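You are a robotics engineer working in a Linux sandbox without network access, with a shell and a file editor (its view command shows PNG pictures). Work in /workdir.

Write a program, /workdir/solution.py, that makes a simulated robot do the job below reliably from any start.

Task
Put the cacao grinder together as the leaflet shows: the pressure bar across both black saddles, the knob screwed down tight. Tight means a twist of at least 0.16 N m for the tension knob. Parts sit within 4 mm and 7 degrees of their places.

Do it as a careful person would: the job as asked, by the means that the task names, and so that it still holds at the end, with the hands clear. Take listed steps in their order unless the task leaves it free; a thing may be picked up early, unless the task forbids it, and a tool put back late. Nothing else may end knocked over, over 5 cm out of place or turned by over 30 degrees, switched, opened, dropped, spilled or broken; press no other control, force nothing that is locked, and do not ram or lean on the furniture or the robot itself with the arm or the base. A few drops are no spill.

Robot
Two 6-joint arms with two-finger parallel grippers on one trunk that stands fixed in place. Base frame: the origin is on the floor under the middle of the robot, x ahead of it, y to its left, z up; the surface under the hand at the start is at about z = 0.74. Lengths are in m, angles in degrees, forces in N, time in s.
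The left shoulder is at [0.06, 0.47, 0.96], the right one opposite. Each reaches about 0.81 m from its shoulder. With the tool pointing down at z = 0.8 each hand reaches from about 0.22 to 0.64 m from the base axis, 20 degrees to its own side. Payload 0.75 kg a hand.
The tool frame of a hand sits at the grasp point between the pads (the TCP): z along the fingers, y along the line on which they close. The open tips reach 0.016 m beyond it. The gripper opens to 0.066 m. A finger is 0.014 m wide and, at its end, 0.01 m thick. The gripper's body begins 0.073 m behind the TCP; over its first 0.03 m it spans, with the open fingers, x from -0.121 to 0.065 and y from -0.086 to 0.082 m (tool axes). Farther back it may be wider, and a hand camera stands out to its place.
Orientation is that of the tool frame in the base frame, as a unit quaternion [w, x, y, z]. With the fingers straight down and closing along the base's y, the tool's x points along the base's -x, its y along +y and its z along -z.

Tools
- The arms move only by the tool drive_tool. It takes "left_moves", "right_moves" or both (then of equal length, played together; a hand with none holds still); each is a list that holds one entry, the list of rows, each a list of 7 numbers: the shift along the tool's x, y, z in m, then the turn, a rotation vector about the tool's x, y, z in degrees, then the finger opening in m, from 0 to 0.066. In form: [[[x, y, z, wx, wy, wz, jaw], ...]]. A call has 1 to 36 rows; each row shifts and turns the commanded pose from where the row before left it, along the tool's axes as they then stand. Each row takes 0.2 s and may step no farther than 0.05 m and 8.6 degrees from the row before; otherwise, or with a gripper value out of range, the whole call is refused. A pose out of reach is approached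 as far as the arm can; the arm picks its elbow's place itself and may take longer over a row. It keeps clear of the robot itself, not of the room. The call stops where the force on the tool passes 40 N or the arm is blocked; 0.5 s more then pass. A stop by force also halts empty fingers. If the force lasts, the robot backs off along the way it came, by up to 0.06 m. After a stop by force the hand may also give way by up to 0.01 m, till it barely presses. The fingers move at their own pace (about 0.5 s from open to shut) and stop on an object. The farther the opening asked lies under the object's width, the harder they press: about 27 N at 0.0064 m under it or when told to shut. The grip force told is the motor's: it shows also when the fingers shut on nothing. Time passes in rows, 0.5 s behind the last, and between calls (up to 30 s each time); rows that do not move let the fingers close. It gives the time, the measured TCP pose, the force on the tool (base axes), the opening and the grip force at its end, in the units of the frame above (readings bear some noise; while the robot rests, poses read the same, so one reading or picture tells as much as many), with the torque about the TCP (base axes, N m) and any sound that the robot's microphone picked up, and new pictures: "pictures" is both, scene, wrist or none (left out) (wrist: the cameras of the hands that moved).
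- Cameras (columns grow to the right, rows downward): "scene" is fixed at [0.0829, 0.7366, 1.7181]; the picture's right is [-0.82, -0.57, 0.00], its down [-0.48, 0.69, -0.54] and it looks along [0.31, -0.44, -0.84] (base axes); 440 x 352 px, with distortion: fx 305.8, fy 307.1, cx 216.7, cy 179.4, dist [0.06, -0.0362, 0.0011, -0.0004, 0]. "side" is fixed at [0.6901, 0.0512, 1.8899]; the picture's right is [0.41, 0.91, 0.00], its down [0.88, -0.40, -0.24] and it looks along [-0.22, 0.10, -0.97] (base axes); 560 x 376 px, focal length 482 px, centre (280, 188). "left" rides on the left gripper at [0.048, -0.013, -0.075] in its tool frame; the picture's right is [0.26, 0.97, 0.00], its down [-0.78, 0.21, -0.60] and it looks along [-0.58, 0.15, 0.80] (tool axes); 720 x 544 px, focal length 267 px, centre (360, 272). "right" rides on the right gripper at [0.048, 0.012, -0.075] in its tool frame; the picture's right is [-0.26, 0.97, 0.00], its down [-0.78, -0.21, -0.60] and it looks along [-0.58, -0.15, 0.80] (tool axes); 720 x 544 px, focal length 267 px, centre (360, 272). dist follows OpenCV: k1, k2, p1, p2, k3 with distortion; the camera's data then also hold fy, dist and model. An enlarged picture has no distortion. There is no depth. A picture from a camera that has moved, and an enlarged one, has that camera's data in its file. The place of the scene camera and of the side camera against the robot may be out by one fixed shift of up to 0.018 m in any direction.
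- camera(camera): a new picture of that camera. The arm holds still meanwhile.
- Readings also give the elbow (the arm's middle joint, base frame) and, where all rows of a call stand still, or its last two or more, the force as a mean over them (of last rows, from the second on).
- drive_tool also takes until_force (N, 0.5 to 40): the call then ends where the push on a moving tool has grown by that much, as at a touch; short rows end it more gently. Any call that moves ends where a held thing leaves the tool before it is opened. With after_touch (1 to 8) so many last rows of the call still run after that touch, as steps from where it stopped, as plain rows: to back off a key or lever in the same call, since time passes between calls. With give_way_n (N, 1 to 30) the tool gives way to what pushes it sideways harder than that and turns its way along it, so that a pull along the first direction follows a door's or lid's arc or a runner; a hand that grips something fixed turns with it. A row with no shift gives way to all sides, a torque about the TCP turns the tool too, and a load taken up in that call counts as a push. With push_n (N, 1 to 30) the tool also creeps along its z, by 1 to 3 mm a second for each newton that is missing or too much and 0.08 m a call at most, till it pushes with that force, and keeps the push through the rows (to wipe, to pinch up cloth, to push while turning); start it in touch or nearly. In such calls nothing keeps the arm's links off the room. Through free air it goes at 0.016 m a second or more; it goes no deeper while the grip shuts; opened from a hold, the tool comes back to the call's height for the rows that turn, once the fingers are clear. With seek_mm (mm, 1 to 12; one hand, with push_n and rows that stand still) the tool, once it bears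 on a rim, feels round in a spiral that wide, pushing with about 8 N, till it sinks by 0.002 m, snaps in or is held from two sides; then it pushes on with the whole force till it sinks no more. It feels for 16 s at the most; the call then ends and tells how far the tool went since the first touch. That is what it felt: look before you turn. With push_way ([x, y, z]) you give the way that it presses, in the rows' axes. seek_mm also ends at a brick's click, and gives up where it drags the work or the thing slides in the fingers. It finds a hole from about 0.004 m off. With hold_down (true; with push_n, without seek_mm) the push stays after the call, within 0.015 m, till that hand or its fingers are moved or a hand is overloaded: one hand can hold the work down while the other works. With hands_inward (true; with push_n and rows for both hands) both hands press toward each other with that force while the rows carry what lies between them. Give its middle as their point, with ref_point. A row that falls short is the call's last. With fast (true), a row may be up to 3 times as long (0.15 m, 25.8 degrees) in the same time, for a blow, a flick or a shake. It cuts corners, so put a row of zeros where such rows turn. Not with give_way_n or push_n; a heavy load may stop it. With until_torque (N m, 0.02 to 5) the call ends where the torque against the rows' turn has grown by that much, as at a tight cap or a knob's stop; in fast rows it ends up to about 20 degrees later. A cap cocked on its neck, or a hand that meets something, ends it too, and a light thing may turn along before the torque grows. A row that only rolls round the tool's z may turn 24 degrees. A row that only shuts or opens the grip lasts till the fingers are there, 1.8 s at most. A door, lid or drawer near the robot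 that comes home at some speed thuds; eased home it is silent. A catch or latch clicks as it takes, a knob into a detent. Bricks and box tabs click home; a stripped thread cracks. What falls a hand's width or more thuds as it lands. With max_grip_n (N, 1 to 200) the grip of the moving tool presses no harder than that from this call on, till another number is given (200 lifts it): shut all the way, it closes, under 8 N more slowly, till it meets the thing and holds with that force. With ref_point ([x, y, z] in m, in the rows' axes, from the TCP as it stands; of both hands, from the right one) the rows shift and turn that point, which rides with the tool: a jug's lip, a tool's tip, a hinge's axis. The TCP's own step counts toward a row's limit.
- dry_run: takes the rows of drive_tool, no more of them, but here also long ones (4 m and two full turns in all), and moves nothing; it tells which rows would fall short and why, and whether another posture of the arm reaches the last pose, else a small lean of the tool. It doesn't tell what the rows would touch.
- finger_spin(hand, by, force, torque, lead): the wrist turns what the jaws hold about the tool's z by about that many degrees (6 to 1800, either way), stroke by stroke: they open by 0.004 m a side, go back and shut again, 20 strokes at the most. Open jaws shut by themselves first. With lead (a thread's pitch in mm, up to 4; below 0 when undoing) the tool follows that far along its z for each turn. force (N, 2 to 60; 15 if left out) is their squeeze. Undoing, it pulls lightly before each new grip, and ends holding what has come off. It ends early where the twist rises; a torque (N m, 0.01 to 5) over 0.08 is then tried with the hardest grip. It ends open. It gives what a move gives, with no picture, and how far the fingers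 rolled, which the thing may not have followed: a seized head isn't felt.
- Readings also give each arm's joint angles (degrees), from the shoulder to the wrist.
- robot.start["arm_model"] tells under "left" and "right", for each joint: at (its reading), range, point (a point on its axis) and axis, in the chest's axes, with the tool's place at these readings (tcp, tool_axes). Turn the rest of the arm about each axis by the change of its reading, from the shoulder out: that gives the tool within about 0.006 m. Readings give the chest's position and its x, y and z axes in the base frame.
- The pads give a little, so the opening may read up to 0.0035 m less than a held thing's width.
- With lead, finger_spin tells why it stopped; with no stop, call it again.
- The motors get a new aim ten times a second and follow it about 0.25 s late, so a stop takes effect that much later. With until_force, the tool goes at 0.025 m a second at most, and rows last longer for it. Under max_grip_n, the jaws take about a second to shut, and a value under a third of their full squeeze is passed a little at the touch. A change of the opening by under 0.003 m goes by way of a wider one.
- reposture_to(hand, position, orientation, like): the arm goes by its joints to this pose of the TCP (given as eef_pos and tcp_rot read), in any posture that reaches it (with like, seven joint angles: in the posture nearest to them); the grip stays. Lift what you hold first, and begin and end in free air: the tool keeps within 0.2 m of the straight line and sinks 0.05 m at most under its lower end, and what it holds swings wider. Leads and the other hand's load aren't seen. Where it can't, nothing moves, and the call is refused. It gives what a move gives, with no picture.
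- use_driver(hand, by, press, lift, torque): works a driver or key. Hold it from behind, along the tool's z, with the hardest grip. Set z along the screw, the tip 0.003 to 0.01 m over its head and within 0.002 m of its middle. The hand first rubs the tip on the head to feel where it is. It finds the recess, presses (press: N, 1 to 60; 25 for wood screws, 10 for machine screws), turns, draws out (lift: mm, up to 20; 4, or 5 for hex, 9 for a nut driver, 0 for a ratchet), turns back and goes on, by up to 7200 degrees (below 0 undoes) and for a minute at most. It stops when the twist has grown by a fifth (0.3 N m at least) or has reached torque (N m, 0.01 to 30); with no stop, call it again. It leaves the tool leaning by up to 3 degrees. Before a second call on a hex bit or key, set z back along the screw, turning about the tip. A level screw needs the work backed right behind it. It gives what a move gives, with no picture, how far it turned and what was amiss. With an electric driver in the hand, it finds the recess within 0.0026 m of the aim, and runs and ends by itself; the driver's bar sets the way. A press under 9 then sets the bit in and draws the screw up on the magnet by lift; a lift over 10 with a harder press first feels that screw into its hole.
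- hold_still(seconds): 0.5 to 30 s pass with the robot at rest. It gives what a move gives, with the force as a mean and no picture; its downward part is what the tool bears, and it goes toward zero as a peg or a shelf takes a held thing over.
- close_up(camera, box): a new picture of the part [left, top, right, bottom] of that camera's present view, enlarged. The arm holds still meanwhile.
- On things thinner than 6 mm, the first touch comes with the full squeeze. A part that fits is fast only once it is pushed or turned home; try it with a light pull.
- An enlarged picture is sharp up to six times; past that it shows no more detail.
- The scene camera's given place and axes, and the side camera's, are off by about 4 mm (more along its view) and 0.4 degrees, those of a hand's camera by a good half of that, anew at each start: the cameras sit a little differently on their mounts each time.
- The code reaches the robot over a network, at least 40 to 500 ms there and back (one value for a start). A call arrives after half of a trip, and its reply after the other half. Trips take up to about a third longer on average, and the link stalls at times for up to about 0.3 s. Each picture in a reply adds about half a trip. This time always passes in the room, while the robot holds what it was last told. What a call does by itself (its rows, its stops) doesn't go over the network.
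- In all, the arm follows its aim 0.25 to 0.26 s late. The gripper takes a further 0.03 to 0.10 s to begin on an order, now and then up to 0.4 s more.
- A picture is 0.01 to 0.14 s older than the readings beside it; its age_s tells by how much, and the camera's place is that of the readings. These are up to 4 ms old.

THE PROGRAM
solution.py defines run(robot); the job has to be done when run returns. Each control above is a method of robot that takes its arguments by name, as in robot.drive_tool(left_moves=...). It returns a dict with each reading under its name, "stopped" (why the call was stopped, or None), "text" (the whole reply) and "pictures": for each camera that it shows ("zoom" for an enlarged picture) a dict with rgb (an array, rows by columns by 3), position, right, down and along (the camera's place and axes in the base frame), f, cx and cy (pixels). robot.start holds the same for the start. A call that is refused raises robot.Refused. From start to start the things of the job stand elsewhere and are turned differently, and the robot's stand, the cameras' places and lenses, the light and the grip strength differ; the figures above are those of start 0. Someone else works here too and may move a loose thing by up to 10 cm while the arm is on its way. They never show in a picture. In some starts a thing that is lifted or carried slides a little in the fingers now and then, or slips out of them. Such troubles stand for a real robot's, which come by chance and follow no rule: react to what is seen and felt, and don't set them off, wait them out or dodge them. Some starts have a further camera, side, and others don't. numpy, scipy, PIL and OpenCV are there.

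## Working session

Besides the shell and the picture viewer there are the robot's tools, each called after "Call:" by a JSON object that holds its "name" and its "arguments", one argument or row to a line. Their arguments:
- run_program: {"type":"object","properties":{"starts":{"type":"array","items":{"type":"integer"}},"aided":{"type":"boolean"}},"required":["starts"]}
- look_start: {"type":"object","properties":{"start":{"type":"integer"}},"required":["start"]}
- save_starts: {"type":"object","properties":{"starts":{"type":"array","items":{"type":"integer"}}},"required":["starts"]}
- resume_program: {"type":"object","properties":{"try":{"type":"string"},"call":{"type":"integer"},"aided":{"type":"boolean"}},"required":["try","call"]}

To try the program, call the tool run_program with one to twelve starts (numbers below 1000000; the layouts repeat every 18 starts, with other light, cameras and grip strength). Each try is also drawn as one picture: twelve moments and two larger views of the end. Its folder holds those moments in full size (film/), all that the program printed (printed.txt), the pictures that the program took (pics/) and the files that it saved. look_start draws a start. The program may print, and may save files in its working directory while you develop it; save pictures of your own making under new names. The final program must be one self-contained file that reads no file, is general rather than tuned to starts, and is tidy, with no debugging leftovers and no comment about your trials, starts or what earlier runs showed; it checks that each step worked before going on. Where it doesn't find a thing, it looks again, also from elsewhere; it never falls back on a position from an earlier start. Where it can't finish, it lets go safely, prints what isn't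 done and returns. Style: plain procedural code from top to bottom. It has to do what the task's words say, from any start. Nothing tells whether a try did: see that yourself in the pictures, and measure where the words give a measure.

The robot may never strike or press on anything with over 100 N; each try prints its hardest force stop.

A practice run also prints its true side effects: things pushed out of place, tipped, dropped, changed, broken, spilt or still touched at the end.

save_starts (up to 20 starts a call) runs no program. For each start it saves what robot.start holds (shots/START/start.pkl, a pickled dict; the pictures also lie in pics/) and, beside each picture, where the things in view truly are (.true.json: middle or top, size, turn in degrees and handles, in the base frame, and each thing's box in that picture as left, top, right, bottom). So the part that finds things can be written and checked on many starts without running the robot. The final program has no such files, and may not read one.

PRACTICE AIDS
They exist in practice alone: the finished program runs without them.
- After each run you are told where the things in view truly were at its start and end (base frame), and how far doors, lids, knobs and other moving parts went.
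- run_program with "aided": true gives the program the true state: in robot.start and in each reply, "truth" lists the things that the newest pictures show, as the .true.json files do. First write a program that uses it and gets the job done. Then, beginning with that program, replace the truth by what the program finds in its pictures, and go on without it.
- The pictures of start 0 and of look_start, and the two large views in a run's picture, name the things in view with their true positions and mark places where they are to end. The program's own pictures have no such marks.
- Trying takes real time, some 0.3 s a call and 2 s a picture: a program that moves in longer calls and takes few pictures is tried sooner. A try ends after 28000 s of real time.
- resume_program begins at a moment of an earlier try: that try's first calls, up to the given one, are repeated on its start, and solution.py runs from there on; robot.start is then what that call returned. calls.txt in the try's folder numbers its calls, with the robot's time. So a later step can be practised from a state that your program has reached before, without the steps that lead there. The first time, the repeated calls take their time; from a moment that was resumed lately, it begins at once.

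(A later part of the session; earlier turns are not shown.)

```bash
cd /workdir; cat src/p9_main.py
```

```text
# ---------------------------------------------------------------- searching

# Places of the hand, with its heading, slant and spin, from which the cameras take in the whole table.
SURVEY = {
    "left": [(0.33, 0.46, 1.05, 0, 0, 0), (0.45, 0.35, 1.05, -70, 25, 80), (0.33, 0.28, 1.06, 0, -5, 0),
             (0.33, 0, 1.05, -60, 15, -60), (0.4, 0.1, 1.05, 10, 20, -20), (0.5, 0.08, 1.05, -40, 28, -40),
             (0.55, 0.3, 1.05, -20, 10, -20), (0.62, 0.14, 1.05, -30, 45, -150), (0.68, 0.42, 1.04, -5, 35, 160),
             (0.55, 0.62, 1.04, 0, 5, 0), (0.34, 0.68, 1.05, 10, 0, 10)],
    "right": [(0.33, -0.3, 1.05, 0, 0, 0), (0.33, -0.02, 1.05, 55, 12, 55), (0.4, -0.05, 1.05, 10, 25, 20),
              (0.52, -0.08, 1.05, 40, 28, 40), (0.55, -0.32, 1.04, 15, 5, 15), (0.64, -0.2, 1.05, 25, 40, 150),
              (0.42, -0.1, 1.05, 80, 25, -60)],
}


def board_end(arm, views):
    """How far to the left the board goes; a wall may stand close beyond it."""
    balance_colours(arm, views)
    green = np.uint8(mean_from_above(views, BOARD_TOP)[0][..., 1] > 0.5)
    return np.percentile(GRID[cv2.morphologyEx(green, cv2.MORPH_OPEN, np.ones((8, 8))) > 0][:, 1], 99)


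def survey(arms, drawn_back=0.0):
    """Wide and enlarged views of the table from high above it. The arms start and end parked."""
    wide, sharp = [], []
    for arm in arms:
        arm["jaw"] = OPEN
        for x, y, z, heading, slant, spin in SURVEY[arm["hand"]]:
            place = x - drawn_back, y if y < 0.5 else min(y, board_end(arm, wide) - 0.02), z
            follow(arm, [solve(arm["side"], frame(rot(z=heading) @ rot(y=-slant) @ DOWN @ rot(z=spin), place))], rest=2)
            wide.append(take_picture(arm))
            sharp += [enlarged(arm, box) for box in ((20, 0, 380, 272), (340, 0, 700, 272))]
        follow(arm, [ready_joints(arm)])
    return wide, sharp


def first_look(arms):
    """Calibrates the arms and gives the things on the table; none if the big ones are not found."""
    for drawn_back in (0, 0.03, 0.015):
        for arm in arms:
            arm["errors"] = USUAL_ERRORS
            sync(arm, ready_joints(arm))
        wide, sharp = survey(arms, drawn_back)
        for arm in arms:
            own = [view for view in wide if view["arm"] is arm]
            find_fingers(arm, own)
            balance_colours(arm, [place_view(view) for view in own])
        sharp = [place_view(view) for view in sharp]
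        things, sightings = map_big_things(arms, wide, sharp)
        if all(sum(seen["thing"] is thing and seen["miss"] < 8 for seen in sightings) >= 3 for thing in things):
            face_front(named(things, "base")[0], wide, things)
            search_views(arms, things, wide, sharp)
            return things
    return []


def forget(things, thing):
    things[:] = [other for other in things if other is not thing]


def inspect(arms, things, spot, names):
    """Looks closely at the spot from two sides, and adds the thing that lies there if it is of one of these kinds."""
    board, views = named(things, "board")[0], []
    radius = 0.012 + max(SHAPES[name]["reach"] for name in names)
    for _ in range(2):
        views += look_at(arms, things, spot + 0.01 * UP, radius, views)[1:]
    found = sorted(filter(None, (try_kind(name, spot, views, board, all_but(things)) for name in names)), key=doubt)
    if found and doubt(found[0]) < 0.5 and not any(overlap(found[0], other) for other in all_but(things)):
        things.append({**found[0], "sure": True})


def search_views(arms, things, wide, sharp):
    """Adds the missing things that the views show, with a closer look at doubtful ones and at unexplained spots."""
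    board = named(things, "board")[0]
    find_parts(wide, wide + sharp, things)
    for thing in [thing for thing in loose(things) if "share" in thing and not thing.get("sure")]:
        if doubt(thing) > 0.36:
            forget(things, thing)
            inspect(arms, things, np.r_[middle(thing)[:2], surface_at(board, middle(thing))], [thing["name"]])
        thing["sure"] = True
    if set(missing(things)) & set(STEPS):
        looks = 0
        for spot in promising_spots(*stand_out(wide, board, all_but(things)), board, all_but(things)):
            names = set(kinds_by_colour(spot, wide + sharp, all_but(things))) & set(missing(things)) & set(STEPS)
            if names and looks < 8 and not covered(spot, all_but(things)):
                inspect(arms, things, spot, sorted(names))
                looks += 1


def search(arms, things):
    """Surveys the whole table anew for the missing parts."""
    park(arms, things)
    search_views(arms, things, *survey(arms, 0.02))


def find_big_again(arms, things, thing):
    """Looks around for the base, the drum or the cradle, and moves what rides on it along. Tells whether it is found."""
    riders, views, found = riders_of(thing, things), [], [(np.eye(4), 0.0)]
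    firm = [thing] + named(riders[1:], "drum", "cradle")
    blockers = placed(all_but(things, *riders))
    for _ in range(2):
        views += look_at(arms, things, middle(thing) * [1, 1, 0] + (BOARD_TOP + 0.06) * UP, 0.12, views)[:1]
    guesses = []
    for view, yaw in itertools.product(views, range(-40, 41, 10) if thing["name"] == "base" else range(0, RESTS[thing["name"]][0][1], 10)):
        motion = upright(thing["pose"], BOARD_TOP) @ turn(z=yaw) @ inv(thing["pose"])
        scene = [(shape, motion @ T) for shape, T in placed(firm)]
        guesses += [(score, slide @ motion) for score, slide in slide_search(view, scene, 0.12, blockers)]
    for _, motion in sorted(guesses, key=lambda guess: -guess[0])[:4]:
        for reach in (0.02, 0.005):
            motion = upright(motion @ thing["pose"], BOARD_TOP) @ inv(thing["pose"])
            scene = [(shape, motion @ T) for shape, T in placed(firm)]
            step, share, _ = fit(views, scene, spread((30, 30, 1), (0.2, 0.2, 10)), reach, blockers)
            motion = step @ motion
        found.append((motion, share))
    motion, share = max(found, key=lambda pair: pair[1])
    for rider in riders if share > 0.4 else ():
        rider["pose"] = motion @ rider["pose"]
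    return share > 0.4


def find_again(arms, things, thing):
    """Looks for a loose thing that isn't where it was thought to be."""
    if thing["name"] in ("drum", "cradle"):
        find_big_again(arms, things, thing)
        return
    forget(things, thing)
    spot, wide, sharp = middle(thing) * [1, 1, 0] + BOARD_TOP * UP, [], []
    for _ in range(2):
        views = look_at(arms, things, spot, 0.12, wide)
        wide, sharp = wide + views[:1], sharp + views[1:]
    if wide:
        search_views(arms, things, wide, sharp)


# ---------------------------------------------------------------- the job

def is_seated(arms, things, thing, goal, views):
    """Looks whether the part sits at the goal, from other sides too if these views don't show it there.

    If it is seen near the goal but out of place, that pose is kept."""
    before, thing["pose"], earlier = thing["pose"], goal, []
    for _ in range(3):
        views = views or look_at(arms, things, middle(thing), thing["shape"]["reach"] + 0.01, earlier)[1:]
        pose, share = refit(thing, views, things, spread(2, 3), 3 * MM) if views else (goal, 0)
        if share > {"ring": 0.72, "runner": 0.42}.get(thing["name"], 0.46):
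            if thing["name"] in ROUND + ("runner",):
                pose = pose @ turn(z=rotvec(inv(pose) @ goal)[2])
            distance, angle = gap(pose @ frame(p=thing["shape"]["middle"]), goal @ frame(p=thing["shape"]["middle"]))
            seated = distance < 4 * MM and angle < 7
            thing["pose"] = goal if seated and thing["name"] not in ("cradle", "runner") else pose
            return seated
        views, earlier = [], earlier + views
    thing["pose"] = before
    return None


def carry_out(plan, arms, things):
    """Makes one planned move, and keeps track of the part whatever becomes of it. Gives what went wrong, or None."""
    arm, thing = plan["arm"], plan["thing"]
    park(arms, things, but=arm)
    trouble = pick_up(plan, things) or put_down(plan, things)
    if not trouble and plan["final"] and thing["name"] == "knob":
        trouble = screw_down(plan, things)
        thing["seated"], thing["tight"] = trouble != "not there", not trouble
    elif not trouble:
        withdraw(arm, max(HOVER, plan["lift"] + 0.012))
    elif arm["held"] and holds(arm):
        lay_down(arm, arms, things)
    elif arm["held"]:
        withdraw(arm, HOVER)
    if trouble == "seat not there":
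        find_big_again(arms, things, named(things, "base")[0])
    if trouble == "lies otherwise" or thing.get("seated"):
        return trouble
    if plan["final"] and thing["name"] != "knob" and norm((thing["pose"] - plan["to"])[:2, 3]) < 0.02:
        goal, views = shift(z=-plan["drop"]) @ plan["to"], [] if trouble else [take_picture(arm, corners_of(thing))]
        found = thing["seated"] = is_seated(arms, things, thing, goal, views)
    elif trouble in ("not there", "slipped"):
        found = None
    else:
        found = check_lying(thing, [take_picture(arm, corners_of(thing))], things)
    if found is None:
        find_again(arms, things, thing)
    return trouble


def make_way(arms, things):
    """Sees to it that every part and every seat can be reached when its turn comes."""
    for _ in range(5):
        pull = plan_pull(arms, things)
        if not pull:
            break
        later, in_the_way, tool = pull
        base = named(things, "base")[0]
        if in_the_way:
            plan = plan_move(arms, things, in_the_way[0], foreseen(later, in_the_way[0]["name"]))
            if np.isfinite(plan["cost"]):
                carry_out(plan, arms, things)
        else:
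            pull_base(arms, things, tool, (named(later, "base")[0]["pose"] - base["pose"])[:3, 3])
            find_big_again(arms, things, base)
    for _ in range(8):
        plan = plan_fetch(arms, things)
        if not plan:
            break
        carry_out(plan, arms, things)


def fit_part(arms, things, name):
    """Brings one part of this kind to its seat. Tells whether it sits there."""
    troubles = []
    while len(troubles) < 12:
        if not loose(things, name):
            troubles += ["not found"] * 5
            search(arms, things)
            continue
        plan = min((plan_move(arms, things, part) for part in loose(things, name)), key=lambda option: option["cost"])
        if not np.isfinite(plan["cost"]):
            troubles += ["out of reach"] * 5
            find_again(arms, things, plan["thing"])
            continue
        plan["insist"] = troubles[-2:] == ["lies otherwise"] * 2
        troubles.append(carry_out(plan, arms, things))
        if plan["thing"].get("seated"):
            return True
    return False


def assemble(arms, things):
    """Does the steps that are still open, in their order, till one fails."""
    for name in open_steps(things):
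        if not fit_part(arms, things, name):
            return


def open_steps(things):
    return STEPS[sum(bool(thing.get("seated")) for thing in things):]


def run(robot):
    arms, things = [make_arm(robot, hand) for hand in ("left", "right")], []
    for _ in range(3):
        try:
            things = things or first_look(arms)
            if things:
                if open_steps(things) == STEPS:
                    make_way(arms, things)
                assemble(arms, things)
            break
        except (robot.Refused, ValueError, IndexError) as error:
            print("Interrupted:", error)
            for arm in arms:
                sync(arm, arm["q"])
                if arm["held"]:
                    lay_down(arm, arms, things)
    if things:
        park(arms, things)
    if open_steps(things):
        print("Not done: these parts are not fitted:", ", ".join(open_steps(things)))
    elif not named(things, "knob")[0]["tight"]:
        print("Not done: the knob is not tight.")
    else:
        print("The grinder is put together and its knob is tight.")
```

```bash
cd /workdir; cat src/p8_act.py
```

```text
# ---------------------------------------------------------------- moving about

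HOVER = 0.05
ROUND = ("drum", "ring", "seat", "spring", "knob")


def heights_to_joints(arm, T, heights):
    path = [joints_for(arm, shift(z=height) @ T) for height in heights]
    return [q for q in path if q is not None]


def climb(arm, T):
    """Poses in steps straight up from T, drawn in toward the shoulder where that is out of reach."""
    inward = unit((SHOULDER * [1, arm["side"], 1] - T[:3, 3]) * [1, 1, 0])
    poses = [T]
    while poses[-1][2, 3] < 1.15:
        options = np.array([frame(p=0.02 * UP + pull * inward) @ poses[-1] for pull in np.arange(0, 0.04, 0.002)])
        good = within_limits(rough_joints(arm, options))
        if not good.any():
            break
        poses.append(options[good.argmax()])
    return poses


def carried_points(arm):
    points = hand_points(round(max(arm["jaw"], arm["opening"]) / MM))
    if arm["held"]:
        points = np.vstack([points, np.float32(carry(arm["hold"], part_points(arm["held"]["name"])))])
    return points


def line_clearance(arm, room, a, b):
    """The clearance of the hand, its load and the forearm while the joints go straight from a to b."""
    q = np.linspace(a, b, int(np.abs(a - b) @ [1, 1, 1, 0.4, 0.4, 0.2]) + 2)
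    poses = np.array([shift(z=-0.01) @ tool_pose(arm, angles, np.zeros(6)) for angles in q])
    if not within_limits(q[1:-1]).all():
        return 0
    return min(clearance_at(room, poses, carried_points(arm)).min(), forearm_clearance(room, arm, poses, q).min())


def ready_joints(arm):
    return solve(arm["side"], frame(DOWN, (0.3, 0.47 * arm["side"], 1.1)))


def route(arm, room, T):
    """Joint angles that lead up from where the hand is, across above everything, and down to T; None if there are none."""
    ends = [climb(arm, tool_pose(arm)), climb(arm, T)]
    joints = [[joints_for(arm, pose) for pose in poses] for poses in ends]
    if any(q is None for q in joints[0] + joints[1]):
        return None
    free = [clearance_at(room, shift(z=-0.01) @ np.array(poses), carried_points(arm)) for poses in ends]
    for needed, detour in itertools.product((20, 12, 5), (False, True)):
        for height in np.arange(0.78, 1.17, 0.03):
            i, j = (next((k for k, pose in enumerate(poses) if pose[2, 3] >= height and room_at[k] >= needed), len(poses) - 1)
                    for poses, room_at in zip(ends, free))
            corners = [joints[0][i], joints[1][j]]
            if detour:
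                corners.insert(1, np.r_[np.mean(corners, 0)[0], ready_joints(arm)[1:5], np.mean(corners, 0)[5]])
            if all(line_clearance(arm, room, a, b) >= needed for a, b in zip(corners, corners[1:])):
                return joints[0][1:i + 1] + corners[1:] + joints[1][:j + 1][::-1]
    return None


def travel(arm, things, T):
    """Takes the hand to T and lets it come to rest. Tells whether it got there."""
    now = tool_pose(arm)
    if gap(shift(z=T[2, 3] - now[2, 3]) @ now, T) < (3 * MM, 3) and gap(now, T)[1] < 3:
        path = heights_to_joints(arm, T, np.linspace(now[2, 3] - T[2, 3], 0, 4)[1:])
    else:
        path = route(arm, make_room(things, [arm["held"]]), T)
    return path is not None and follow(arm, path, 0.6 if arm["load"] > 0.3 else 1.0, rest=3)


def park(arms, things, but=None):
    """Takes the arms out of each other's way."""
    for arm in arms:
        if arm is not but and np.abs(arm["q"] - ready_joints(arm)).max() > 8:
            travel(arm, things, tool_pose(arm, ready_joints(arm)))


def move_vertically(arm, T, pace=0.4, rest=0, free=True):
    """Takes the hand to T, which lies above or below it."""
    drop = tool_pose(arm)[2, 3] - T[2, 3]
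    heights = np.linspace(drop, 0, int(abs(drop) / 0.015) + 3)
    path = heights_to_joints(arm, T, heights)
    if arm["load"] == MASSES["drum"]:
        places = (T @ arm["hold"])[:3, 3] + np.outer(heights, UP)
        path = (heavy_path(arm, upright(tool_pose(arm) @ arm["hold"], 0), places, arm["hold"]) or [path])[0]
    return follow(arm, path[1:], pace, rest, free)


def set_jaw(arm, opening):
    arm["jaw"] = float(np.clip(opening, 0, OPEN))
    send(arm, [], rest=2)


# ---------------------------------------------------------------- looking closely

def enlarged(arm, box):
    reply = arm["robot"].close_up(camera=arm["hand"], box=[round(float(side)) for side in box])
    return hand_view(arm, reply["pictures"]["zoom"])


def take_picture(arm, points=None):
    """A view from where the hand rests, enlarged around the points if there are any."""
    size = np.array(arm["lens"]["rgb"].shape[1::-1])
    box = np.r_[0, 0, size]
    if points is not None:
        pixels = project({**arm["lens"], "pose": tool_pose(arm) @ camera_mount(arm)}, points).clip(0, size)
        half = size / 2 * np.clip(((np.ptp(pixels, axis=0) + 40) / size).max(), 1 / 6, 1)
        centre = np.clip((pixels.min(0) + pixels.max(0)) / 2, half, size - half)
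        box = np.r_[centre - half, centre + half]
    return enlarged(arm, box)


def corners_of(thing):
    return carry(thing["pose"], thing["shape"]["corners"])


def all_but(things, *left_out):
    return [thing for thing in things if not any(thing is other for other in left_out) and thing["name"] != "board"]


def refit(thing, views, things, prior, reach):
    """The best pose near the thing's supposed one, and the share of its edges found there."""
    scene, blockers = placed([thing]), placed(all_but(things, thing))
    starts = [np.eye(4)] + [slide for _, slide in slide_search(views[0], scene, 2 * reach, blockers)]
    motion, share, _ = max((fit(views, scene, prior, reach, blockers, start) for start in starts), key=lambda found: found[1])
    return motion @ thing["pose"], share


def check_lying(thing, views, things):
    """Corrects the pose of a loose thing. Gives the pose in which this camera sees it, or None."""
    board = named(things, "board")[0]
    share, seen = fit_lying(thing["shape"], thing["pose"], views, board, placed(all_but(things, thing)), 5 * MM)
    if share < enough(thing):
        return None
    put_at(thing, seen, board)
    centre = carry(seen, thing["shape"]["middle"])
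    sight, off = centre - views[0]["pose"][:3, 3], centre[2] - middle(thing)[2]
    along_sight = sight / sight[2] * (np.clip(off, -1.5 * MM, 1.5 * MM) - off)
    return frame(p=along_sight + off * UP) @ thing["pose"]


def check_hold(arm, views, things):
    """Corrects how the part sits between the pads, where it may have slid or swung. Tells whether it is seen there."""
    thing, tool = arm["held"], views[0]["tool"]
    prior, best = spread((2, 0.4, 2), (1.5, 5, 1.5), tool[:3, :3]), (None, 0.0)
    for swung, reach in ((0, 2.5), (0, 6), (12, 4), (-12, 4), (24, 4), (-24, 4), (36, 4), (-36, 4)):
        thing["pose"] = tool @ nudge(np.radians([0, 0, 0, 0, swung, 0]), PAD) @ arm["hold"]
        pose, share = refit(thing, views, things, prior, reach * MM)
        best = (pose, share) if share > best[1] + (0.08 if swung else 0.04) else best
        if best[1] > enough(thing) + 0.2:
            break
    if best[1] > enough(thing):
        arm["hold"] = inv(tool) @ best[0]
    thing["pose"] = tool @ arm["hold"]
    return best[1] > enough(thing)


def riders_of(carrier, things):
    """The carrier and the parts that are seated on it."""
    kinds = {"base": STEPS, "cradle": ("runner", "saddle", "scraper")}.get(carrier["name"], ())
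    return [carrier] + [thing for thing in named(things, *kinds) if thing.get("seated")]


def check_carrier(carrier, views, things):
    """Corrects the pose of the base or the cradle, with all that sits on it. Tells whether it is seen."""
    firm = [carrier] + named(riders_of(carrier, things)[1:], "drum")
    prior = spread((2, 2, 0.6), (0.15, 0.15, 1)) if carrier["name"] == "base" else spread((2, 2, 0.6), (0.5, 0.5, 3))
    motion, share, _ = fit(views, placed(firm), prior, 3 * MM, placed(all_but(things, *firm)))
    if share > 0.4:
        for thing in riders_of(carrier, things):
            thing["pose"] = motion @ thing["pose"]
    return share > 0.4


def look_at(arms, things, point, radius, earlier=()):
    """A wide and an enlarged view of the surroundings of the point, from another side than the earlier views."""
    turns = np.array([frame(rot(z=heading) @ rot(y=-tilt) @ DOWN @ rot(z=spin)) for heading in range(-90, 91, 30)
                      for tilt in (0, 15, 30, 45) for spin in range(0, 360, 60)])
    sights, room, options = turns[:, :3, :3] @ unit(np.array([-0.22, 0, 1])), make_room(things), []
    around = point + 0.5 * radius * np.array([X, -X, Y, -Y, 0 * X])
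    for arm, distance in itertools.product(arms, (0.17, 0.24, 0.31)):
        tools = turns.copy()
        tools[:, :3, 3] = point - distance * sights - turns[:, :3, :3] @ arm["eye"][:3, 3]
        q = rough_joints(arm, tools)
        costs = strain(q) + 4 * (1 + sights[:, 2]) + np.abs(np.nan_to_num(q) - arm["q"]).max(1) / 150
        costs += 15 * abs(distance - 0.12 - 1.5 * radius)
        for view in earlier:
            costs += 12 * np.maximum(sights @ unit(point - view["pose"][:3, 3]) - 0.85, 0)
        for i in np.argsort(costs)[:np.isfinite(costs).sum()][:40]:
            if clearance_at(room, tools[i:i + 1], hand_points(66))[0] >= 20:
                view = {**arm["lens"], "pose": tools[i] @ arm["eye"], "blockers": []}
                taller = [thing for thing in all_but(things) if not covered(point, [thing])]
                options.append((costs[i] - 6 * shows(view, around, taller).mean(), arm, tools[i]))
    for _, arm, tool in sorted(options, key=lambda option: option[0])[:4]:
        park(arms, things, but=arm)
        arm["jaw"] = arm["jaw"] if arm["held"] else OPEN
        if travel(arm, things, tool):
            return [take_picture(arm), take_picture(arm, point + radius * np.vstack([np.eye(3), -np.eye(2, 3)]))]
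    return []


# ---------------------------------------------------------------- picking and placing

def holds(arm):
    """Whether the fingers still stand as far apart as when they took the part."""
    return arm["opening"] > 0.55 * arm["width"]


def let_go(arm):
    arm["held"] = None
    set_jaw(arm, arm["width"] + SPARE)
    arm["load"] = 0.0


def pick_up(plan, things):
    """Takes the thing as planned. Gives what went wrong, or None."""
    arm, thing = plan["arm"], plan["thing"]
    thing["pose"], arm["width"] = plan["from"], plan["width"]
    lift = lift_to_clear(make_room(things, [thing]), thing["name"], thing["pose"])
    hover = climb(arm, thing["pose"] @ plan["grip"])[:int(max(HOVER, lift + 0.02) / 0.02 + 1.5)][-1]
    roomy = clearance_at(make_room(things), [hover], hand_points(66))[0] >= 5
    arm["jaw"] = OPEN if roomy else min(OPEN, plan["width"] + SPARE)
    if not travel(arm, things, hover):
        return "no way"
    seen = check_lying(thing, [take_picture(arm, corners_of(thing))], things)
    if seen is None:
        return "not there"
    if thing["name"] in ROUND + ("runner",) and thing["name"] != "knob":
        seen = seen @ turn(z=rotvec(inv(seen) @ plan["from"])[2])
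    tool = seen @ plan["grip"]
    distance, angle = gap(tool @ frame(p=PAD), plan["from"] @ plan["grip"] @ frame(p=PAD))
    if (distance > 4 * MM or angle > 6 or not within_limits(rough_joints(arm, tool))) and not plan.get("insist"):
        return "lies otherwise"
    arm["jaw"] = min(OPEN, plan["width"] + SPARE)
    move_vertically(arm, shift(z=0.016) @ tool)
    settle(arm, shift(z=0.016) @ tool, PAD, 1.5 * MM, 4 * MM, 2)
    move_vertically(arm, shift(z=0.001) @ tool, 0.15, free=False)
    settle(arm, tool, PAD, 1.0 * MM, 0.8 * MM, 4)
    grip = inv(seen) @ tool_pose(arm)
    set_jaw(arm, 0)
    if not holds(arm) or arm["opening"] > plan["width"] + 3 * MM:
        let_go(arm)
        move_vertically(arm, hover, rest=3)
        return "missed"
    square_on = frame(swing(grip[:3, 1], plan["grip"][:3, 1]) @ grip[:3, :3])
    square_on[:3, 3] = carry(grip, PAD) - square_on[:3, :3] @ PAD
    square_on = square_on @ shift(y=(plan["grip"][:3, 3] - square_on[:3, 3]) @ square_on[:3, 1])
    arm["hold"], arm["held"], arm["load"] = inv(square_on), thing, MASSES.get(thing["name"], 0.02)
    arm["taken from"] = thing["pose"]
    if thing["name"] != "drum":
        move_vertically(arm, shift(z=hover[2, 3] - tool[2, 3]) @ tool, 0.25)
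    return None if holds(arm) else "slipped"


def above(arm, target, height):
    """The tool's pose that holds the part this high above the target.

    A round part keeps its present turn. A saddle keeps out from the cradle's hub till its legs are past it."""
    if arm["held"]["name"] in ROUND:
        target = target @ turn(z=rotvec(inv(target) @ tool_pose(arm) @ arm["hold"])[2])
    return frame(p=height * UP + arm["outward"] * np.interp(height, (0.02, 0.028), (0.6 * MM, 3 * MM))) @ target @ inv(arm["hold"])


def height_above(arm, target, point):
    return -offset(arm, above(arm, target, 0), point)[2]


def lower(arm, target, point):
    """Lowers the held part toward the target in short steps, till it is there or catches. Gives the height left."""
    heights, habit = [np.inf, height_above(arm, target, point)], arm["habit"]
    while True:
        aim = max(heights[-1] - 9 * MM, 0)
        through = move_vertically(arm, above(arm, target, aim), 0.12)
        heights.append(height_above(arm, target, point))
        if not through or heights[-1] < 1.2 * MM or aim == 0 and heights[-1] < 3 * MM or (
                heights[-2] - heights[-1] < 2 * MM or heights[-3] - heights[-1] < 9 * MM):
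            arm["habit"] = habit
            return heights[-1]


def feel_in(arm):
    """Lets the held part feel for its hole with a light push, and pushes it home."""
    down = read_pose(arm, arm["reply"])[:3, :3].T @ -UP
    take_readings(arm, arm["robot"].drive_tool(**{arm["hand"] + "_moves": [[[0.0] * 6 + [arm["jaw"]]] * 2]},
                                               push_n=8, seek_mm=4, push_way=down.tolist()))
    sync(arm, arm["q"])


def work_in(arm, target, point):
    """Lowers the held part onto its seat, and lets it feel its way wherever it catches."""
    height = lower(arm, target, point)
    while height > 3 * MM and holds(arm):
        feel_in(arm)
        if not 3 * MM < height_above(arm, target, point) < height - 4 * MM:
            break
        height = lower(arm, target, point)


def lowest_point(arm, target):
    """The middle of the held part's underside at the target, in the tool's frame."""
    shape = arm["held"]["shape"]
    return carry(arm["hold"] @ inv(target), np.r_[carry(target, shape["middle"])[:2], carry(target, shape["corners"])[:, 2].min()])


def bring_over(plan, things):
    """Carries the held part to just above its target and checks both. Gives what went wrong, or None."""
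    arm, thing = plan["arm"], plan["thing"]
    carrier, room = seats(thing["name"], things)[1], make_room(things, [thing])
    plan["lift"] = lift_to_clear(room, thing["name"], plan["to"])
    if thing["name"] == "knob" and plan["final"]:
        plan["to"] = plan["to"] @ turn(z=sweep(arm, room, plan["to"], plan["to"] @ inv(arm["hold"]))[0])
    if thing["name"] == "drum":
        start = tool_pose(arm) @ arm["hold"]
        found = heavy_path(arm, start, drum_places(room, start, plan["to"]), arm["hold"])
        there = found and follow(arm, found[0], 0.6, rest=3)
    else:
        there = travel(arm, things, shift(z=plan["lift"] + 0.012) @ plan["to"] @ inv(arm["hold"]))
    thing["pose"] = tool_pose(arm) @ arm["hold"]
    if not holds(arm):
        return "slipped"
    if not there:
        return "not carried"
    views = [take_picture(arm, np.vstack([corners_of(thing), corners_of(thing) - 0.03 * UP]))]
    if not check_hold(arm, views, things) and plan["final"] and thing["name"] != "drum":
        return "askew in the hand"
    if plan["final"]:
        on_carrier = inv(carrier["pose"]) @ plan["to"]
        if not check_carrier(carrier, views + [take_picture(arm)], things) and thing["name"] != "drum":
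            return "seat not there"
        plan["to"] = carrier["pose"] @ on_carrier
    arm["outward"] = unit((plan["to"] - carrier["pose"])[:3, 3] * [1, 1, 0]) * (thing["name"] == "saddle" and plan["final"])
    tool = plan["to"] @ inv(arm["hold"])
    if plan["final"] and thing["name"] != "drum" and (
            joints_for(arm, tool) is None or not clearance_at(room, [shift(z=3 * MM) @ tool], hand_points(round(arm["opening"] / MM)))[0]):
        return "askew in the hand"
    return None


def put_down(plan, things):
    """Carries the held part to its target and lowers it there. Gives what went wrong, or None."""
    arm, thing = plan["arm"], plan["thing"]
    for _ in range(3):
        trouble = bring_over(plan, things)
        if trouble:
            return trouble
        target, point = plan["to"], lowest_point(arm, plan["to"])
        for height in (6 * MM, MM):
            move_vertically(arm, above(arm, target, plan["lift"] + height), 0.15)
        if plan["final"]:
            settle(arm, above(arm, target, plan["lift"] + MM), point, 0.7 * MM, 3 * MM, 3, 8 if thing["name"] in ROUND else 1)
        (work_in if plan["final"] and thing["name"] != "knob" else lower)(arm, target, point)
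        thing["pose"] = tool_pose(arm) @ arm["hold"]
        if not holds(arm):
            return "slipped"
        if height_above(arm, target, point) < (4 if plan["final"] else 12) * MM:
            thing["pose"] = above(arm, target, -plan["drop"]) @ arm["hold"]
            return None
    return "stuck"


def withdraw(arm, height):
    """Lets go, and lifts the hand away."""
    let_go(arm)
    move_vertically(arm, climb(arm, tool_pose(arm))[:int(height / 0.02 + 1.9)][-1])
    set_jaw(arm, OPEN)


def lay_down(arm, arms, things):
    """Puts the held part on a free place of the board, or failing that where it came from."""
    thing = arm["held"]
    room, target = make_room(things, [thing]), arm["taken from"]
    if thing["name"] != "drum":
        places, lay = free_places(arms, room, named(things, "board")[0], thing["name"])
        grip = {"pose": inv(arm["hold"])[None], "width": np.array([arm["width"]])}
        costs, twins = hold_costs([arm], room, thing["name"], grip, places, 0.03)
        if np.isfinite(costs).any():
            best = (costs[:, 0, 0] + lay).argmin()
            target = places[best] @ symmetries(thing["name"])[twins[best, 0, 0]]
    if put_down({"arm": arm, "thing": thing, "to": target, "final": False, "drop": 0}, things) and holds(arm):
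        held = tool_pose(arm) @ arm["hold"]
        beneath = shift(z=TABLE - carry(held, thing["shape"]["corners"])[:, 2].min()) @ held
        arm["outward"] = np.zeros(3)
        lower(arm, beneath, lowest_point(arm, beneath))
        thing["pose"] = tool_pose(arm) @ arm["hold"]
    withdraw(arm, HOVER)


def pull_base(arms, things, tool, way):
    """Takes the shaft low down and draws the base along the board."""
    arm, base = arms[0], named(things, "base")[0]
    park(arms, things, but=arm)
    arm["jaw"], arm["width"], grip = OPEN, 0.0176, inv(base["pose"]) @ tool
    if not travel(arm, things, shift(z=0.04) @ tool) or not check_carrier(base, [take_picture(arm)], things):
        return
    arm["jaw"], tool = 0.034, base["pose"] @ grip
    move_vertically(arm, tool)
    settle(arm, tool, PAD, 1.5 * MM, 2 * MM, 3)
    set_jaw(arm, 0)
    for _ in range(6):
        done = (tool_pose(arm) - tool)[:3, 3] @ way / (way @ way)
        path = [joints_for(arm, frame(p=share * way + 5 * MM * UP) @ tool) for share in np.arange(done + 0.1, 1.2, 0.1)]
        if done > 0.9 or not holds(arm) or any(q is None for q in path):
            break
        follow(arm, path, 0.1, free=False)
    base["pose"] = frame(p=(tool_pose(arm) - tool)[:3, 3] * [1, 1, 0]) @ base["pose"]
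    sync(arm, arm["q"])
    set_jaw(arm, OPEN)
    move_vertically(arm, shift(z=0.04) @ tool_pose(arm))


# ---------------------------------------------------------------- the knob

PITCH, THREAD_START, THREAD_END = 1.25 * MM, 208 * MM, 201 * MM
TIGHT = 0.3  # N m above the wrist's friction: about twice the least that counts as tight


def screwed(shaft, angle):
    """The motion that follows the shaft's thread by this angle; below 0 it screws down."""
    return shaft @ shift(z=PITCH * angle / 360) @ turn(z=angle) @ inv(shaft)


def sweep(arm, room, shaft, tool):
    """The first and the last angle of the longest stroke that the hand can make round the shaft from this pose.

    A slanting hand is swung round by the whole arm, which keeps to its path only with a well bent elbow."""
    angles = np.arange(360, -361, -6)
    poses = np.array([shaft @ turn(z=angle) @ inv(shaft) @ tool for angle in angles])
    q = rough_joints(arm, poses)
    good = np.maximum(strain(q), strain(rough_joints(arm, shift(z=0.022) @ poses))) < 2
    good &= (q[:, 2] > 38) | (tool[2, 2] < -0.995)
    good[good] = good.any() and clearance_at(room, poses[good], hand_points(66)) >= 3
    joined = good[:-1] & good[1:] & (np.abs(np.diff(q, axis=0)).max(1) < 15)
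    ends = np.flatnonzero(np.diff(np.r_[0, joined, 0])).reshape(-1, 2)
    return angles[ends[np.diff(ends).argmax()]] if len(ends) else (0, 0)


def stroke(arm, shaft, tool, start, end, **options):
    """Takes the hand along the thread from one angle to another. Tells whether it got through."""
    angles = np.linspace(start, end, int((start - end) / 7.5) + 2)[1:]
    path = [joints_for(arm, screwed(shaft, angle) @ tool) for angle in angles]
    return follow(arm, [q for q in path if q is not None], free=False, **options)


def twist(arm):
    return arm["reply"][arm["hand"] + "_torque"][2]


def turn_knob(arm, shaft, tool, span, idle_twists):
    """Grips the knob and turns it by up to span degrees, in short steps once it resists. Tells whether it is tight."""
    set_jaw(arm, 0)
    if not holds(arm) or stroke(arm, shaft, tool, 0, -span, until_torque=0.12):
        idle_twists.append(twist(arm))
        return False
    reached, twists = (rotvec(tool_pose(arm) @ inv(tool))[2] - 10) % 360 - 350, [0.0]
    for angle in np.arange(reached, max(reached - 60, -span), -2):
        stroke(arm, shaft, tool, angle, angle - 2)
        twists.append(twist(arm))
        if min(twists[-2:]) > np.clip(np.median(idle_twists), 0.05, 0.3) + TIGHT:
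            return True
    return False


def screw_down(plan, things):
    """Starts the held knob on its thread and screws it down stroke by stroke. Gives what went wrong, or None."""
    arm, knob, base = plan["arm"], plan["thing"], named(things, "base")[0]
    room, tool = make_room(things, [knob]), above(arm, plan["to"], -7 * MM)
    move_vertically(arm, tool, 0.1, free=False)
    first, last = sweep(arm, room, base["pose"], tool)
    stroke(arm, base["pose"], tool, 0, np.clip(last - first + 12, -300, -12), until_torque=0.3)
    grips = [shift(z=0.019) @ turn(y=tilt) @ frame(DOWN) @ shift(z=-0.008) for tilt in (0, 10, -10, 20, -20, 30, -30, 40, -40)]
    tight, height, idle_twists = False, THREAD_START, [twist(arm)]
    for _ in range(40):
        yaw = rotvec(upright(inv(base["pose"]) @ tool_pose(arm) @ arm["hold"], 0))[2]
        knob["pose"] = base["pose"] @ shift(z=max(height - 0.5 * MM, THREAD_END)) @ turn(z=yaw)
        sweeps = [sweep(arm, room, base["pose"], knob["pose"] @ grip) for grip in grips]
        best = np.argmax([min(first - last, 130) for first, last in sweeps])
        tool = knob["pose"] @ turn(z=sweeps[best][0]) @ grips[best]
        withdraw(arm, 0.02)
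        if not travel(arm, things, shift(z=0.022) @ tool):
            return "no way"
        pose, share = refit(knob, [take_picture(arm, corners_of(knob))], things, spread(2, (3, 3, 20)), 3 * MM)
        if share < enough(knob):
            return "not there"
        tool = shift(z=(pose - knob["pose"])[2, 3]) @ tool
        knob["pose"], height, arm["hold"] = pose, (inv(base["pose"]) @ pose)[2, 3], inv(tool) @ pose
        if tight:
            return None if height < THREAD_END + 2.5 * MM else "jammed"
        move_vertically(arm, tool, 0.15, free=False)
        settle(arm, tool, np.array([0, 0, 0.008]), 1.0 * MM, 2 * MM, 3, 3)
        pressed = shift(z=-5 * MM * (height > THREAD_START - 0.7 * MM)) @ tool
        tight = turn_knob(arm, base["pose"], pressed, min(-np.diff(sweeps[best])[0], 330), idle_twists)
    withdraw(arm, HOVER)
    return "not tight"
```

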